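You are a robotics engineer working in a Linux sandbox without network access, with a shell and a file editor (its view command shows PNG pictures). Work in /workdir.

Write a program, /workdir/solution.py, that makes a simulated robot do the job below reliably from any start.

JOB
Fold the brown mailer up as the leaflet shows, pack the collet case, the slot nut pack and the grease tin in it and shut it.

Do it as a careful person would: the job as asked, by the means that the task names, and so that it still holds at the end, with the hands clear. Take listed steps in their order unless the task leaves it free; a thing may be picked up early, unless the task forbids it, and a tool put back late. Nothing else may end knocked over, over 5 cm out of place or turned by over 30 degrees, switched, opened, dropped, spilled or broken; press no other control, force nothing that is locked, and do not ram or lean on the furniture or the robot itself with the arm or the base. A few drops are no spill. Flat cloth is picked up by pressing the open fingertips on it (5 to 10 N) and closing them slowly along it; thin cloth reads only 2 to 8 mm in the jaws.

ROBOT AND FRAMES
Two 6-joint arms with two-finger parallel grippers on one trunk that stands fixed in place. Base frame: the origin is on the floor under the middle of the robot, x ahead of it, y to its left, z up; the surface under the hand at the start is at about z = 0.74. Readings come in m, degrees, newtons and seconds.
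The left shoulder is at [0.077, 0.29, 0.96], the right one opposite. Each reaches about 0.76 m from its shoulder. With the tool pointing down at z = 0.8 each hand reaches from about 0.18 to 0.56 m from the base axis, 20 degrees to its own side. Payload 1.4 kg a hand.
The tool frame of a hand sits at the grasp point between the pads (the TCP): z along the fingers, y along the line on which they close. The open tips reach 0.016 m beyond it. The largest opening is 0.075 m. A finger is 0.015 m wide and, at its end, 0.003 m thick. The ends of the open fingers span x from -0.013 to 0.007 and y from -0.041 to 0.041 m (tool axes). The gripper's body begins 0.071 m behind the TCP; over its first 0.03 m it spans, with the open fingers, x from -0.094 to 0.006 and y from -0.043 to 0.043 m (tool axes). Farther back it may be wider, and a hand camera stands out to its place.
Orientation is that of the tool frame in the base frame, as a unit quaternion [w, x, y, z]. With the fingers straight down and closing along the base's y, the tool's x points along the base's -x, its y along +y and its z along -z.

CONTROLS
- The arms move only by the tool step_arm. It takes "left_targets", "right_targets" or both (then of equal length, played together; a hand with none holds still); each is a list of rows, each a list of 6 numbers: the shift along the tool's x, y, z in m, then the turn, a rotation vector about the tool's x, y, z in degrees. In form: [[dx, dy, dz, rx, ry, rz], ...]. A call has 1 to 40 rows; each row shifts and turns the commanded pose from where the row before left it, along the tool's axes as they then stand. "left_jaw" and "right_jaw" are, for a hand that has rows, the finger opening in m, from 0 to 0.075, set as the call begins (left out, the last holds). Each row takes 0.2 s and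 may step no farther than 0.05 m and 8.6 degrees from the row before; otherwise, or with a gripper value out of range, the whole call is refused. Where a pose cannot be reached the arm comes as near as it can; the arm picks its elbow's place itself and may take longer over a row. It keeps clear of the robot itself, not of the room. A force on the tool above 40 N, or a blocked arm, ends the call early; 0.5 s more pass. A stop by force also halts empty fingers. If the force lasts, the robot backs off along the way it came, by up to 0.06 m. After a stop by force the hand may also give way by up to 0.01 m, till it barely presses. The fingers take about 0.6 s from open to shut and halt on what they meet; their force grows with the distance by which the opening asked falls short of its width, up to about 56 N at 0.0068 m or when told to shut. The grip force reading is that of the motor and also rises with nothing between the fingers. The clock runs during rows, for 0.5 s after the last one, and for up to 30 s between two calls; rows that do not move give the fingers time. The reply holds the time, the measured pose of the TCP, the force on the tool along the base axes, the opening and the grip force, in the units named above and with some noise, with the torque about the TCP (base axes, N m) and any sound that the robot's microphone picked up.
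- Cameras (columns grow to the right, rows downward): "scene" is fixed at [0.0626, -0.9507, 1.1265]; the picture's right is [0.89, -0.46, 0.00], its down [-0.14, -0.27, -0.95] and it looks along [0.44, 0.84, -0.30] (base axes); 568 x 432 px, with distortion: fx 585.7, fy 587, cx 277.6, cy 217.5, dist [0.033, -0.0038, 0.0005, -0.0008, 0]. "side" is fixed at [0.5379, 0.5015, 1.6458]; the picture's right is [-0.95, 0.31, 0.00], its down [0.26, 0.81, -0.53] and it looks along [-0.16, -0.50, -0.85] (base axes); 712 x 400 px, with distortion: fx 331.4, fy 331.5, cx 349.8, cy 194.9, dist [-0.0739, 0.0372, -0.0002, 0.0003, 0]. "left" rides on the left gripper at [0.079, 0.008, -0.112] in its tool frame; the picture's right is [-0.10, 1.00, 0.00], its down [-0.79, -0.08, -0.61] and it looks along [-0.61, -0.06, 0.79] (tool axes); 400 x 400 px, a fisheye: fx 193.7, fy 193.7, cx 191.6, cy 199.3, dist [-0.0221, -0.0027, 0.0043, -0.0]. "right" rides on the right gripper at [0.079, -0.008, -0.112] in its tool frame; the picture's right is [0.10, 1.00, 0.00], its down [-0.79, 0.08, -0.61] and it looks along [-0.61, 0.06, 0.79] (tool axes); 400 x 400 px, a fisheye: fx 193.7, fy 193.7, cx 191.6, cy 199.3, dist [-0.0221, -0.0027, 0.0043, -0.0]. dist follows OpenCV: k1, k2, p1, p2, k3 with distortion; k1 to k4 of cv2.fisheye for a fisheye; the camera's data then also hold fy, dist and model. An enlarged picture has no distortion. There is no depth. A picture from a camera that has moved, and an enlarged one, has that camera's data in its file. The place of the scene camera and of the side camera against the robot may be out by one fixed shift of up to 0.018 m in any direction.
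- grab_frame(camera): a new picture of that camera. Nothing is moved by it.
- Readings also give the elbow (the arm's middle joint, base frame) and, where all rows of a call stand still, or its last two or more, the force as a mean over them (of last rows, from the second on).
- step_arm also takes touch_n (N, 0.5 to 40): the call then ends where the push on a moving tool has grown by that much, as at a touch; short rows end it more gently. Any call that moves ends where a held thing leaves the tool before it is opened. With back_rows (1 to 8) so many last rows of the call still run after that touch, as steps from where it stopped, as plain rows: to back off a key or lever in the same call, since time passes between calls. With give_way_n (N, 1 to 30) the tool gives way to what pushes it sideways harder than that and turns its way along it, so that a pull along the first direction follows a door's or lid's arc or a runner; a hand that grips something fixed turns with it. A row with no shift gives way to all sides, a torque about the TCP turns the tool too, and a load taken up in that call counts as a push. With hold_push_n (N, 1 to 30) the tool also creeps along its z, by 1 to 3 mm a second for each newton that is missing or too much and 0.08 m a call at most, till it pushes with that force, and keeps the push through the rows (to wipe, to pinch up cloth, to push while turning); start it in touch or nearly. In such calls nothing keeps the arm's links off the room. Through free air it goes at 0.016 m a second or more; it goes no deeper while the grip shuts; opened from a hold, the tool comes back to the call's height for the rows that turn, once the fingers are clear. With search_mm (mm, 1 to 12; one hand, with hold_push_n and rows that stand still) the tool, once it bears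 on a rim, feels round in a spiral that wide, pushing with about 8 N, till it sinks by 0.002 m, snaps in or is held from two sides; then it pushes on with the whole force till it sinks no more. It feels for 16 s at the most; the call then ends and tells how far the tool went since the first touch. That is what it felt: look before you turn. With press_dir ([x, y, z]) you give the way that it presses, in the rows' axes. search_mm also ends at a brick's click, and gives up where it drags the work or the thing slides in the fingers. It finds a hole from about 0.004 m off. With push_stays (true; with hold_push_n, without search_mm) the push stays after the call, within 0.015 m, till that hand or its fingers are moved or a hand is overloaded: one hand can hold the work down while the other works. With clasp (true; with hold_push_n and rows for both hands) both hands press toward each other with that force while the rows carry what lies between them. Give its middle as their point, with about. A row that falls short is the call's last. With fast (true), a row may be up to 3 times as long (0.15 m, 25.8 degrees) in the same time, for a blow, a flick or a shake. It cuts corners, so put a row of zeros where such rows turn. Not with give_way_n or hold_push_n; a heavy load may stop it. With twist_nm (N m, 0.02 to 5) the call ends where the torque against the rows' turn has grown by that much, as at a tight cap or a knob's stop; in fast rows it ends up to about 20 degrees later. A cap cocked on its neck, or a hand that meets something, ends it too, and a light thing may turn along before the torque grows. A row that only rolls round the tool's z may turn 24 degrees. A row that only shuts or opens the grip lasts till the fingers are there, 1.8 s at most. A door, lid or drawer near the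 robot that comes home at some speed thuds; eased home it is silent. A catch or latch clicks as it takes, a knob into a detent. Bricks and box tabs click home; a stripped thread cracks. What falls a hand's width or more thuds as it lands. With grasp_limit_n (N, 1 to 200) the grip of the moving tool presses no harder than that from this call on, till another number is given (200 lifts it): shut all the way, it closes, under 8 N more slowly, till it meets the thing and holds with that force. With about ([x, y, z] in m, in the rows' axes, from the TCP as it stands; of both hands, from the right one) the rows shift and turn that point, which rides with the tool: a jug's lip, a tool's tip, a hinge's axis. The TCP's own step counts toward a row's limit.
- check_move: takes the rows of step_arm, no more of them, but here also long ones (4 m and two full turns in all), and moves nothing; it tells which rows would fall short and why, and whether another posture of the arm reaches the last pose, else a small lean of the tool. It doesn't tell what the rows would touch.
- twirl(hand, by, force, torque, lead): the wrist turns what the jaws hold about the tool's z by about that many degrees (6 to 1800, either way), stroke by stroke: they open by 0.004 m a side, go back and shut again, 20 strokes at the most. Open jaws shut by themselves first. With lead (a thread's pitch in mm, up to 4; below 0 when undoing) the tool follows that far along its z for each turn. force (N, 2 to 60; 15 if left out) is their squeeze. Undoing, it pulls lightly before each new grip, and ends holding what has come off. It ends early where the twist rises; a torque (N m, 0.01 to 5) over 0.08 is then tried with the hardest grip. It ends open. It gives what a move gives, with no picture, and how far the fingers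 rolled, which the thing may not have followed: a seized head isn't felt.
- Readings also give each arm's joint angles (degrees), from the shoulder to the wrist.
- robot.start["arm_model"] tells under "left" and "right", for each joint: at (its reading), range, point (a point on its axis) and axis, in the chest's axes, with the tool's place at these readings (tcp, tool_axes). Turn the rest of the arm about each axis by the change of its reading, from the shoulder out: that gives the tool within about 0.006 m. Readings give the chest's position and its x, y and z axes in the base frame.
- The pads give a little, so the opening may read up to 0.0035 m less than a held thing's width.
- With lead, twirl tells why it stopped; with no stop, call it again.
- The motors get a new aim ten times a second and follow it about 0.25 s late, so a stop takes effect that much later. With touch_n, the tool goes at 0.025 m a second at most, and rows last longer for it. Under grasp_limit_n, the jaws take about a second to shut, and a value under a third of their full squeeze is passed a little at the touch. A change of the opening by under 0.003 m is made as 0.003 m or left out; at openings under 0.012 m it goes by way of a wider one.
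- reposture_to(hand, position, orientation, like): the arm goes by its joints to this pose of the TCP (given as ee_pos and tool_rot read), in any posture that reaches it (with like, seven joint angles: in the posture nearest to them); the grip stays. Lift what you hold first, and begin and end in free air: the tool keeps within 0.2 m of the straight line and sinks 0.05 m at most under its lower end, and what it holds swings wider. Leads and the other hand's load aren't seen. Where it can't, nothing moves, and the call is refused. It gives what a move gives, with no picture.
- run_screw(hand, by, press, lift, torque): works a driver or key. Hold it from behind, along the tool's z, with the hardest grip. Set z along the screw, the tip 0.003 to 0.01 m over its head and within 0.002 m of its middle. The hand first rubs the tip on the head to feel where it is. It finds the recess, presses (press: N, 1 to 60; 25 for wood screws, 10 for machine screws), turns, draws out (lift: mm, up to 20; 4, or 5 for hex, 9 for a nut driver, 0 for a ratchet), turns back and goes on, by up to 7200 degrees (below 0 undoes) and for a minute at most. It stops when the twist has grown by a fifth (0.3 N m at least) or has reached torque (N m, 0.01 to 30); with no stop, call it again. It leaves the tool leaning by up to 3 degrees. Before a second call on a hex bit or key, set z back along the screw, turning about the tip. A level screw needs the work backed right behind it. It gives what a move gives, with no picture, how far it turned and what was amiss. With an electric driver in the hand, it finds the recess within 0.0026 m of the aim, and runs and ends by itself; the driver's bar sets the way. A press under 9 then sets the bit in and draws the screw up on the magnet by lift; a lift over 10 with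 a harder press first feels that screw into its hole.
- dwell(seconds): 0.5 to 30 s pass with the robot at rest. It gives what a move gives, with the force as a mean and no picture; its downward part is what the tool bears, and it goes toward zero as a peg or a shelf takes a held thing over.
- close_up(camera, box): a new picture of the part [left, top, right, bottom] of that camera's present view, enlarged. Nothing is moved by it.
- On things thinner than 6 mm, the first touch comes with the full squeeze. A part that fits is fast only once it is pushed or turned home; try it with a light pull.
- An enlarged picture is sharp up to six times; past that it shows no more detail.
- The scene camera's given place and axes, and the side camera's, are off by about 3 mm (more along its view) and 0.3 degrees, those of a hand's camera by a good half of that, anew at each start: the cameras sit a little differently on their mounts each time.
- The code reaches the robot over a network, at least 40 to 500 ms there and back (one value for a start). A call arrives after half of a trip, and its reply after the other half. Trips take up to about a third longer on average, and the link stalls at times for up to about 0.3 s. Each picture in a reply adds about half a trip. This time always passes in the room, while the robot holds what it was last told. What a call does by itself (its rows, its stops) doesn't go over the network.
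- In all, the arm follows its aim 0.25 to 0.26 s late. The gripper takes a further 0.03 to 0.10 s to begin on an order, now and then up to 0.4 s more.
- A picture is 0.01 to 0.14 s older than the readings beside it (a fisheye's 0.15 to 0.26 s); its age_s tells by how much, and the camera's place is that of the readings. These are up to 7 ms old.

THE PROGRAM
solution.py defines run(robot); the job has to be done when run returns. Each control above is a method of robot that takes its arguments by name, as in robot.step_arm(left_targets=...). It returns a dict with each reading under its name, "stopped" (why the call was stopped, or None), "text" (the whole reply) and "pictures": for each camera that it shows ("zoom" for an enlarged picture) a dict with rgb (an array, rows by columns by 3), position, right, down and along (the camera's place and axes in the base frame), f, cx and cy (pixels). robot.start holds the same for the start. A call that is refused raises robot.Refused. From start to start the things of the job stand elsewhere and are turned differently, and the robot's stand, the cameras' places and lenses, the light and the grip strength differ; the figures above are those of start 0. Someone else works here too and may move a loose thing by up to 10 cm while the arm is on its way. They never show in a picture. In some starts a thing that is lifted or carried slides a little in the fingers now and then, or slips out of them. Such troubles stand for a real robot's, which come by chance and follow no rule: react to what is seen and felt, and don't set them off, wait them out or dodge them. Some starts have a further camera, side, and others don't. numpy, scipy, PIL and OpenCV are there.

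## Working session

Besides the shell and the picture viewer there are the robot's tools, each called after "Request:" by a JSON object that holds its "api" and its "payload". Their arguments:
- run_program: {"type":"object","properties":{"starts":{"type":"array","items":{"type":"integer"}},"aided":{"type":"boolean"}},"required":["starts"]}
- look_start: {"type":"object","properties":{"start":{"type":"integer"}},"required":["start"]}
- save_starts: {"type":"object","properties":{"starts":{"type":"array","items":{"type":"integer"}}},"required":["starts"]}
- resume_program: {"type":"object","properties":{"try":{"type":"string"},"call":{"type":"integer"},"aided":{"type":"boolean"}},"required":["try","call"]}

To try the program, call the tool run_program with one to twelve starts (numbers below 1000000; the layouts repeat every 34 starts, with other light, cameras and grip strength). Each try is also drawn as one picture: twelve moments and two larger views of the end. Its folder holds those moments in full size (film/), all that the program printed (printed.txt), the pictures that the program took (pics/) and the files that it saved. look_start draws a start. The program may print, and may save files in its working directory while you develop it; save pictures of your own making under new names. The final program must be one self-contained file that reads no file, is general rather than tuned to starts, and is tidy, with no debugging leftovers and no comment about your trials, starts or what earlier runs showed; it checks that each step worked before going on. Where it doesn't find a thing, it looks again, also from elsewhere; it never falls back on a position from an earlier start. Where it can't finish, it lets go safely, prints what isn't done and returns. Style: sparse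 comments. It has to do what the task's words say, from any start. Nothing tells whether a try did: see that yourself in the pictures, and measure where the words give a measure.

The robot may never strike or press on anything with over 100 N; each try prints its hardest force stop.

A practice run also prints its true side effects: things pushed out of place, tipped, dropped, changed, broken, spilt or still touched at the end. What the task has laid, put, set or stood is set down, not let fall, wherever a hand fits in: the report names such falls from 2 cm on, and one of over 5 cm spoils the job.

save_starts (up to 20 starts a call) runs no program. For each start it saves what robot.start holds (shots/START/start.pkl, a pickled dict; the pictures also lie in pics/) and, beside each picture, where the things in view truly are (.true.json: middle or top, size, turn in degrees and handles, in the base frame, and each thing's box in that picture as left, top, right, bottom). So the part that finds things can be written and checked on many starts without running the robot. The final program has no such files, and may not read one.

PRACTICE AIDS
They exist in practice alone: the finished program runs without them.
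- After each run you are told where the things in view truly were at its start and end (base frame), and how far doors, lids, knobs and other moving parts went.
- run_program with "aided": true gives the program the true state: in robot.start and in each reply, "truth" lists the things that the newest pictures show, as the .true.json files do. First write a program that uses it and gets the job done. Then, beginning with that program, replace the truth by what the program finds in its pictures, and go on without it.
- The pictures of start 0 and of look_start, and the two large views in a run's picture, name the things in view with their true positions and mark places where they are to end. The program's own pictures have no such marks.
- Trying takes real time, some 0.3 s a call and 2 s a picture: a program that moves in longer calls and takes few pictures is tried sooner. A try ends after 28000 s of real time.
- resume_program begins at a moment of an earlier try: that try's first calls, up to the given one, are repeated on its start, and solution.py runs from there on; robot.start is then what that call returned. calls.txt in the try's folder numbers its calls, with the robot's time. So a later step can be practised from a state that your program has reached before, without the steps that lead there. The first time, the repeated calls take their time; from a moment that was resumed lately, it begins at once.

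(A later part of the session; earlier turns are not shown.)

```bash
cd /workdir && ls && wc -l src/*.py && ls runs | tail -5 && cat src/g_fold.py
```

```text
__pycache__
dev
pics
runs
shots
solution.py
src
start0
tmp
  153 src/a_geom.py
   49 src/b_model.py
  219 src/c_robot.py
  324 src/d_vision.py
  203 src/e_job.py
  320 src/f_move.py
  407 src/g_fold.py
   39 src/h_pack.py
  138 src/i_close.py
   16 src/j_main.py
 1868 total
128_start124
129_start124
130_start124
131_start124
132_start124


# ---------------------------------------------------------------- folding
# Card springs back, so walls and ears are bent to their stop at 140 degrees and held there for a while.
# Front wall, its ear, skew of the fingers, push, downward push.
FRONT_ROLL = ((0, 35, 6, 0, 0), (40, 34, 22, 0, 0), (70, 26, 42, 0, 0), (100, 6, 56, 0, 0), (120, 0, 58, 0, 0), (143, -6, 57, 0, 3))
# Back wall, lid, its wing, skew of the fingers, push, downward push.
BACK_ROLL = ((0, 0, 33, 20, 0, 0), (25, 3, 25, 5, 2, 0), (60, 4, 15, -15, 2, 0), (84, 4, 5, -23, 1.5, 0), (84, 4, 5, -23, 1, 3.5))
BACK_OVER = ((100, 4, 0, -27, 1, 4), (115, 2, -3, -27, 0, 4), (128, 3, -5, -27, 0, 4), (141, 4, -5, -27, 0, 5))
# Outer wall, wall top, inner wall, tilt and dip of the hand, jaw, push, reach along the inner wall, inward pull.
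SIDE_SWEEP = ((8, 0, 0, 54, 9, 0, 0, 33, 0), (25, 5, 5, 54, 12, 0, .5, 33, 0), (45, 10, 6, 48, 22, 0, 1, 33, 0),
              (70, 16, 8, 33, 32, 12, 1, 33, 0), (90, 20, 10, 20, 36, 26, 1.5, 33, 0), (90, 38, 17, 12, 38, 50, 3, 20, 0))
SIDE_CREASE = ((90, 66, 17, 8, 38, 60, 4.5, 17, 1.4), (90, 82, 22, 4, 38, 60, 6, 18, 1.8), (90, 80, 20, 4, 38, 60, 3, 18, 1.8))
SIDE_ROLL = ((90, 86, 42, 0, 38, 60, 3.5, 34, 1.5), (90, 88, 58, 0, 36, 56, 3, 42, 1))
SIDE = 'outer', 'top', 'inner'


def partway(stages, angle):
    """The stage at which the first column has this angle, and the stages that follow it."""
    return A([np.interp(angle, A(stages)[:, 0], column) for column in A(stages).T]), [stage for stage in stages if stage[0] > angle + 5]


class Folder(Mover):
    def hold(self, arm, u, v, R, force=14, over=45):
        """Press the card to the table with shut fingertips."""
        def pose(height, push=0):
            return self.at(arm, (u, v, height), R, CORNER, -push * UP)

        self.travel({arm: pose(over)}, {arm: 0})
        self.rig.move(arm, pose(14), rest=0)
        self.rig.move(arm, pose(3), pose(3, 3), pose(3, force), speed=25)
        tell(self, f'hold {u} {v} {force}', arm, CORNER)

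    def hold_base(self, arm):
        self.hold(arm, -24, 3, lean(188, 44, 183), 11, 85)

    def leave_base(self, arm):
        self.shift(arm, (0, 0, 40), (-60, 0, 50), (-90, 0, 10), rest=0)

    def prise(self, arm, edge, length, turn, dip, angle, moment=110, press=6, jaw=75, give=12):
        """Lift a flat flap by friction, one pad pushing on its free edge while the other finger just clears the card."""
        edge = A([*edge, 0.])
        crease = edge + ALONG * length

        def lying(gap, height=0, inward=0, down=0):
            return self.at(arm, edge - ALONG * gap + UP * height, R, at, ALONG * inward - UP * down)

        def arc(a, radius=length, press=0., torque=0.):
            out, up = UP * sin(a) - ALONG * cos(a), UP * cos(a) + ALONG * sin(a)
            return self.at(arm, crease + out * radius, R, at, torque * up - press * out)

        def lift(angles):
            self.rig.move(arm, *(arc(a, length, press, moment / length * min(1, a / give)) for a in angles), speed=40)
            along, _, up = self.local(arm, at) - crease
            tell(self, f'prised {np.degrees(np.arctan2(up, -along)):.0f} r{np.hypot(along, up):.0f}/{length}', arm, at)
            return np.degrees(np.arctan2(up, -along)), np.hypot(along, up)

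        for clearance in (9.5, 6, 14):
            R = Rz(turn) @ askew(180, np.degrees(clearance / jaw), -90, dip)
            at = fingertip(R, -ALONG, jaw)
            self.travel({arm: lying(12, 35)}, {arm: jaw})
            self.rig.move(arm, lying(12, 10), rest=0)
            self.rig.move(arm, lying(12), lying(11, 0, 0, 3.5), lying(0, 0, 2, 3.5), lying(0, 0, press + 1, 3), speed=25)
            now, radius = lift((8, 16, 24))
            if radius > length - 13:
                break
            self.rig.move(arm, arc(35, radius), lying(12, 35), speed=50)
        else:
            raise Trouble('the finger slips off the edge')
        now, radius = lift(np.arange(32, angle + 1, 8))
        if angle - 16 < now < angle - 3:
            now, radius = lift([2 * angle - now])
        self.rig.move(arm, arc(now - 3), arc(now - 10, length + 16), arc(now - 10, length + 36), speed=40)
        tell(self, 'let go')
        if now > angle + 9:
            raise Trouble('the finger slips off the edge')

    def fork(self, panel, angles, spot, skew, push=0, down=0):
        """The left jaws on both faces of a flap, the fingers turned by `skew` in its plane."""
        pose = self.on_panel(self.left, panel, angles, (*spot, 0), aim((cos(skew), sin(skew), 0), A([0, -1, 0])), TIP, UP * push)
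        pose.push -= UP * down
        return pose

    def wing_fork(self, back, lid, wing, *how):
        return self.fork('wingL', {'back': back, 'lid': lid, 'wingL': wing}, (-102, 160), *how)

    def ear_fork(self, front, ear, skew, *how):
        """The fingers turn about the middle of their pads, 9 mm behind the tips."""
        return self.fork('front earL', {'front': front, 'front earL': ear}, (9 * cos(skew) - 117, 9 * sin(skew) - 80), skew, *how)

    def pinch(self, fork, wall):
        """Slip one finger under a raised flap and shut the other on it."""
        def pose(out, height):
            return Pose(fork.place + self.axes @ (-out, 0, height), fork.R)

        rig, arm = self.rig, self.left
        self.travel({arm: pose(40, 30)}, {arm: np.interp(wall, (0, 25), (24, 40))})
        rig.move(arm, pose(40, 3.5), speed=40)
        rig.settle(arm)
        rig.move(arm, pose(0, 3), speed=40)
        rig.grip(arm, 0)
        tell(self, 'shut', arm)
        self.still_pinched(arm)

    def still_pinched(self, arm):
        if not 1 < arm.width < 5:
            raise Trouble('the card is not between the fingers')

    def raise_front(self):
        """Take the front wall by its left ear and roll it up."""
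        rig, (L, R), front = self.rig, self.arms, max(self.angles['front'], 0)
        start, stages = partway(FRONT_ROLL, front * (front > 6))
        self.hold(R, -30, 15, lean(185, 38, 185), 14)
        if front + self.angles['front earL'] < 20:
            self.prise(L, (-140, -75), 50, 0, 3, 40, 55, 4.5)
        self.pinch(self.ear_fork(*start), front)
        rig.move(L, *(self.ear_fork(*stage) for stage in stages), speed=50)
        tell(self, 'over', L)
        self.still_pinched(L)
        rig.wait(16)
        rig.move(L, self.ear_fork(110, 0, 58, 0, 2), self.ear_fork(86, 0, 58, 0, 2), speed=50)
        tell(self, 'back', L)
        rig.grip(L, 30)
        self.shift(L, (-35, 0, 55))
        self.shift(R, UP * 45, rest=0)
        tell(self, 'out')

    def raise_back(self):
        """Take the lid by its left wing and roll it up, and the back wall with it."""
        rig, (L, R), back = self.rig, self.arms, max(self.angles['back'], 0)
        start, stages = partway(BACK_ROLL, back * (back > 6))
        if back < 10:
            self.hold(R, -45, 162, lean(232, 36, -80), 12)
            if self.angles['wingL'] < 20:
                self.prise(L, (-125.8, 168), 44, 0, 22, 40)
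            self.pinch(self.wing_fork(*BACK_ROLL[0]), 0)
            self.shift(R, UP * 80, rest=0)
        self.hold(R, -50, 0, lean(188, 45, 195), 14, 70)
        if back >= 10:
            self.pinch(self.wing_fork(back, self.angles['lid'], *start[2:4]), back)
        rig.move(L, *(self.wing_fork(*stage) for stage in stages), speed=50)
        tell(self, 'up', L)
        self.still_pinched(L)
        self.shift(R, (0, 0, 30), (-170, -20, 30), rest=0)
        rig.move(L, *(self.wing_fork(*stage) for stage in BACK_OVER), speed=50)
        tell(self, 'over', L)
        self.still_pinched(L)
        rig.wait(14)
        rig.move(L, self.wing_fork(120, 0, -5, -27, 0, 2), self.wing_fork(100, 0, -3, -27, 0, 1), self.wing_fork(88, -2, 0, -27), speed=50)
        rig.grip(L, 30)
        self.shift(L, (-60, -10, 25))
        tell(self, 'out')

    def fold_ear(self, arm, wall):
        """Push an ear round to its stop with the fingertips, so that it comes to rest near square."""
        s, name = (1 if wall == 'back' else -1), wall + ' earL'

        def pose(a, push=0., beyond=0, lift=0):
            late = np.clip((a - 30) / 50, 0, 1)
            turn, shift = panel_frames({wall: 82 + 8 * late, name: a})[name]
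            if s > 0:
                R, at, radius = lean(230 - 10 * late, 50 + 5 * late, 302 + 8 * late), TIP + (1 - late) * A([7, 0, -16]), 49 - 13 * late
            else:
                R, at, radius = lean(185, 45, 190), TIP, 36
            place = turn @ (-90 - radius - beyond, s * (75 - (4 - 2 * s) * late), -2 - 3 * late) + shift + UP * lift
            return self.at(arm, place, R, at, turn @ (push * A([.8 * (1 - late), -.4 * late, 0]) * (s > 0) + push * UP))

        gap = -3 if s > 0 else -20
        self.travel({arm: pose(gap, 0, 30, 60)}, {arm: 0})
        self.rig.move(arm, pose(gap, 0, 30), pose(gap, 0, 8), speed=60)
        self.rig.move(arm, pose(0, .5), pose(30, 1), *(pose(a, 1.5) for a in (60, 90, 115, 142)), speed=45)
        tell(self, 'ear', arm)
        self.rig.wait(8)
        self.rig.move(arm, pose(130), pose(100), pose(70), pose(60, 0, 40, 20), pose(60, 0, 50, 70), speed=60)
        tell(self, 'out')

    def hook(self, arm, u, v):
        """A fingertip behind the lid's wing."""
        R = lean(195, 66, 195)
        return self.at(arm, (u, v, 114), R, fingertip(R, A([0, 1, 0]), 75) * [0, 1, 1])

    def erect(self):
        """Folding the ears has leant both walls outward: nudge them upright again."""
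        (L, R), poke = self.arms, lean(180, 25, 180)

        def stage(u, v, front, height=40):
            return self.hook(L, u, v), self.at(R, (-55, front, height), poke, fingertip(poke, A([0, -1, 0]), 50) * [0, 1, 1])

        behind = np.interp(self.angles['back'], (55, 72), (160, 118))
        self.travel(dict(zip((L, R), stage(-165, behind, -82, 90))), {L: 75, R: 50})
        for stages in ([(-108, behind, -82), (-108, 50, -55)], [(-108, 75, -70), (-108, 100, -82), (-165, 100, -82, 90)]):
            self.rig.lines(dict(zip((L, R), zip(*(stage(*s) for s in stages)))), speed=60)
            tell(self, 'erect')

    def on_side(self, arm, outer, top, inner, R, jaw, push=0., reach=33, lift=0, finger=ALONG):
        """A fingertip on the outer face of a side's inner wall."""
        return self.on_panel(arm, 'innerL', {'outerL': outer, 'topL': top, 'innerL': inner}, (-153.1 - reach, -3, lift - 3),
                             R, fingertip(R, finger, jaw) * [0, 1, 1], UP * push, True)

    def side_angles(self, arm):
        """How far a side's outer wall is raised, and how far its inner wall is bent against that."""
        outer, top, inner = (self.angles[name + END[arm.side]] for name in SIDE)
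        return A([outer, top + inner])

    def lift_side(self, arm):
        """Get one finger under a flat side and crease it up far enough for the shut fingers."""
        def scoop(outer, reach, lift=0, push=0):
            top = max(outer / 10, bent * (outer > 10))
            return self.on_side(arm, outer, top, outer / 10, Rz(24) @ askew(180, 52, -90, 8), 32, push, reach, lift, -ALONG)

        raised, bent = self.side_angles(arm)
        if raised + bent < 14:
            self.prise(arm, (-204.2, 0), 54, 10, 8, 56, 125, 7, 52, 24)
        self.travel({arm: scoop(0, 72, 35)}, {arm: 32})
        self.rig.move(arm, scoop(0, 68, 14), scoop(0, 64, 6.5), speed=25)
        self.rig.settle(arm)
        self.rig.move(arm, scoop(0, 44, 6.5), scoop(3, 37, 1), speed=30)
        tip = scoop(0, 0).at * [1, arm.side, 1]
        tell(self, 'under', arm, tip)
        if self.local(arm, tip)[0] < -199:
            raise Trouble('the finger does not get under the side')
        self.rig.move(arm, scoop(20, 35, 0, 1), scoop(40, 35, 0, 1), scoop(60, 35, 0, 1), scoop(40, 35), scoop(20, 37), scoop(10, 70), speed=55)
        tell(self, 'scooped')

    def clamp(self, arm, u, z, down=0, v=3, ahead=0.):
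        return self.at(arm, (u, v, z), askew(180, 0, -90, 38), TIP, down * A([0, ahead, -1]))

    def hold_wall(self, arm):
        """Grip a finished side wall and bear down on it; returns the holding pose."""
        hold = self.clamp(arm, -90, 14, 9)
        self.travel({arm: self.clamp(arm, -90, 75)}, {arm: 34})
        self.rig.move(arm, self.clamp(arm, -90, 14), speed=60)
        self.rig.move(arm, self.clamp(arm, -90, 14), jaw=3, rest=4)
        self.rig.move(arm, hold, speed=30)
        tell(self, 'wall held', arm)
        return hold

    def straddle(self, arm):
        """Bear on the card with open fingers, one on either side of a pair of ears; returns the holding pose."""
        poses = [self.clamp(arm, -95, 6, push, 6) for push in (0, 3, 11)]
        self.travel({arm: self.clamp(arm, -95, 75, 0, 6)}, {arm: 44})
        self.rig.move(arm, self.clamp(arm, -95, 16, 0, 6), speed=60, rest=0)
        self.rig.move(arm, *poses, speed=25)
        tell(self, 'straddle', arm)
        return poses[-1]

    def let_go(self, arm):
        self.shift(arm, UP)
        self.rig.grip(arm, 44, 3)
        self.shift(arm, (0, -9, 75), speed=80)

    def lock_side(self, arm, clicks, hold):
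        """Wring a rolled side: each swing of the gripping hand drags the inner wall farther down, till both tabs click."""
        rig, other = self.rig, self.other(arm)

        def pose(tilt, down=0):
            return self.at(arm, (-89, -2, 28), Ry(tilt) @ askew(180, 0, -90, 38), A([0, 0, 7.]), -down * UP)

        def move(goal, speed=30, **options):
            """A stop also takes the push off the holding hand, which must press again."""
            with suppress(Trouble):
                if not other.push.any():
                    rig.move(other, hold, speed=25)
            with suppress(Trouble):
                rig.move(arm, goal, speed=speed, **options)

        move(self.clamp(arm, -80, 18), jaw=34, rest=2)
        for start in (-24, -8, -8, -8, -16, -8, -8):
            move(pose(start), jaw=30, rest=2)
            move(pose(start, 5), jaw=0, rest=4)
            for tilt in (-16, -8, -3, 2, 7, 11):
                if tilt >= start and rig.clicks < clicks and arm.width > 7:
                    move(pose(tilt, 14), 15)
                    tell(self, f'wring {tilt}', arm)
            missed = arm.width < 7
            with suppress(Trouble):
                rig.grip(arm, 30)
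            if rig.clicks >= clicks or missed:
                break
        move(self.clamp(arm, -89, 18), jaw=60, rest=2)
        move(self.clamp(arm, -89, 75), 60)

    def catch_side(self, arm):
        """Take up a rolled side that has sprung open: one finger raises its outer wall, the other bends its inner wall down."""
        def pose(u, z, tilt, jaw):
            R = Ry(-tilt) @ askew(180, 0, -90, 34)
            return self.at(arm, (u, 0, z), R, fingertip(R, -ALONG, jaw) * [0, 1, 1])

        self.travel({arm: pose(-165, 70, 35, 70)}, {arm: 70})
        self.rig.move(arm, pose(-160, 36, 35, 70), pose(-97, 36, 35, 70), speed=60)
        tell(self, 'caught')
        for stage in ((-97, 34, 15, 50), (-97, 22, 0, 44)):
            self.rig.move(arm, pose(*stage), jaw=stage[3], speed=40)
            tell(self, 'caught')

    def sweep_side(self, arm, reached):
        """Sweep a side up with one fingertip and roll its inner wall over the ears."""
        raised, bent = self.side_angles(arm)

        def pose(outer, top, inner, tilt, dip, jaw, push, reach, inward, lift=0):
            R = Rz(np.interp(outer, (25, 70), (24, 0))) @ Ry(-tilt) @ askew(180, 0, -90, dip)
            pose = self.on_side(arm, outer, max(top, (bent - inner) * (outer > 20)), inner, R, jaw, push, reach, lift)
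            pose.push += self.axes @ ALONG * arm.side * inward
            return pose

        def through(stages):
            for stage in stages:
                self.rig.move(arm, pose(*stage), jaw=stage[5], speed=50, rest=0)
            tell(self, f'{stage}', arm, pose(*stage).at * [1, arm.side, 1])

        if raised > 25:
            start, stages = partway(SIDE_SWEEP[:-1], raised)
            self.travel({arm: pose(*start[:6], 0, 33, 0, -35)}, {arm: start[5]})
            through([start, *stages, SIDE_SWEEP[-1]])
        else:
            self.lift_side(arm)
            through([(8, 0, 0, 54, 9, 0, 0, 70, 0), *SIDE_SWEEP])
        reached((52, 15), (35, 20), (12, 10))
        for stages in (SIDE_CREASE, SIDE_ROLL):
            with suppress(Trouble):
                through(stages)

    def roll_side(self, arm, clicks, expected):
        """Roll a side in and lock it while the other hand holds the far end; `expected` follows how far it has got."""
        other, first, end = self.other(arm), arm is self.right, END[arm.side]

        def reached(*angles):
            expected.update(zip((name + end for name in SIDE), angles))

        reached(*((self.angles[name + end], doubt) for name, doubt in zip(SIDE, (10, 12, 2))))
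        if first:
            expected.update({'back': (80, 6), 'front': (82, 6)})
            self.square_up(self.stations[1])
            self.keep_upright(75)
        hold = self.straddle(other) if first else self.hold_wall(other)
        if self.side_angles(arm).sum() > 135:
            self.catch_side(arm)
        else:
            self.sweep_side(arm, reached)
        self.lock_side(arm, clicks, hold)
        reached((70, 20), (60, 20), (80, 25))
        if self.rig.clicks >= clicks:
            reached((90, 2), (81, 0), (99, 0))
            expected.update({'back': (87, 4), 'front': (87, 4), 'front ear' + end: (90, 0), 'back ear' + end: (90, 0)})
        self.let_go(other)
        tell(self, 'out')

    def carry_box(self, goal):
        """Both hands hold the side walls and slide the box."""
        def hands(*places, **options):
            self.rig.lines({arm: [self.clamp(arm, *place) for place in places] for arm in self.arms}, **options)

        self.travel({arm: self.clamp(arm, -90, 75) for arm in self.arms}, {arm: 34 for arm in self.arms})
        hands((-90, 14), speed=60)
        hands((-90, 14), jaws={arm: 4 for arm in self.arms}, rest=4)
        self.locate(np.r_[goal, self.state[3:]])
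        hands((-90, 15), speed=30, rest=2)
        hands((-90, 14), jaws={arm: 34 for arm in self.arms}, rest=4)
        hands((-90, 80), speed=60)

    def square_box(self):
        station = self.stations[2]
        self.attempt('squaring the box up', lambda: self.carry_box(station.goal), None, lambda: station.suits(self.state), 2, needed=False)

    def stand(self, least, *names):
        return all(self.angles[name] > least for name in names)

    def keep_upright(self, least):
        self.attempt('setting the walls upright', self.erect, {'back': (81, 6), 'front': (82, 6)},
                     lambda: self.stand(least, 'back', 'front'), 2, needed=False)

    def fold_front(self):
        self.attempt('raising the front wall', self.raise_front, {'front': (82, 12), 'front earL': (0, 10)}, lambda: self.stand(70, 'front'), 4)

    def fold_back(self):
        def step():
            self.square_up(self.stations[0])
            self.raise_back()

        self.attempt('raising the back wall', step, {'back': (81, 12), 'lid': (0, 6), 'wingL': (0, 10)}, lambda: self.stand(70, 'back'), 4)

    def fold_ears(self):
        def unfolded(arm):
            return [wall for wall in ('back', 'front') if not self.stand(least - 4 * (wall == 'front'), f'{wall} ear{END[arm.side]}')]

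        def step(arm):
            self.square_up(self.stations[1])
            self.hold_base(self.other(arm))
            for wall in unfolded(arm):
                self.fold_ear(arm, wall)
            self.leave_base(self.other(arm))

        for least in (75, 75, 70, 65):
            for arm in self.arms:
                expected = {'back': (74, 6), 'front': (77, 6), **{f'{wall} ear{END[arm.side]}': (82, 10) for wall in unfolded(arm)}}
                self.keep_upright(66)
                self.attempt('folding the ears in', lambda: step(arm), expected, lambda: not unfolded(arm), 1, needed=False)
            self.keep_upright(79)
            if not any(map(unfolded, self.arms)):
                return
        raise Trouble('the ears do not stay folded in')

    def fold_sides(self):
        for arm in (self.right, self.left):
            clicks, expected = self.rig.clicks + 2, {}
            self.attempt('rolling a side wall in', lambda: self.roll_side(arm, clicks, expected), expected, lambda: self.rig.clicks >= clicks, 5)
        self.square_box()
```

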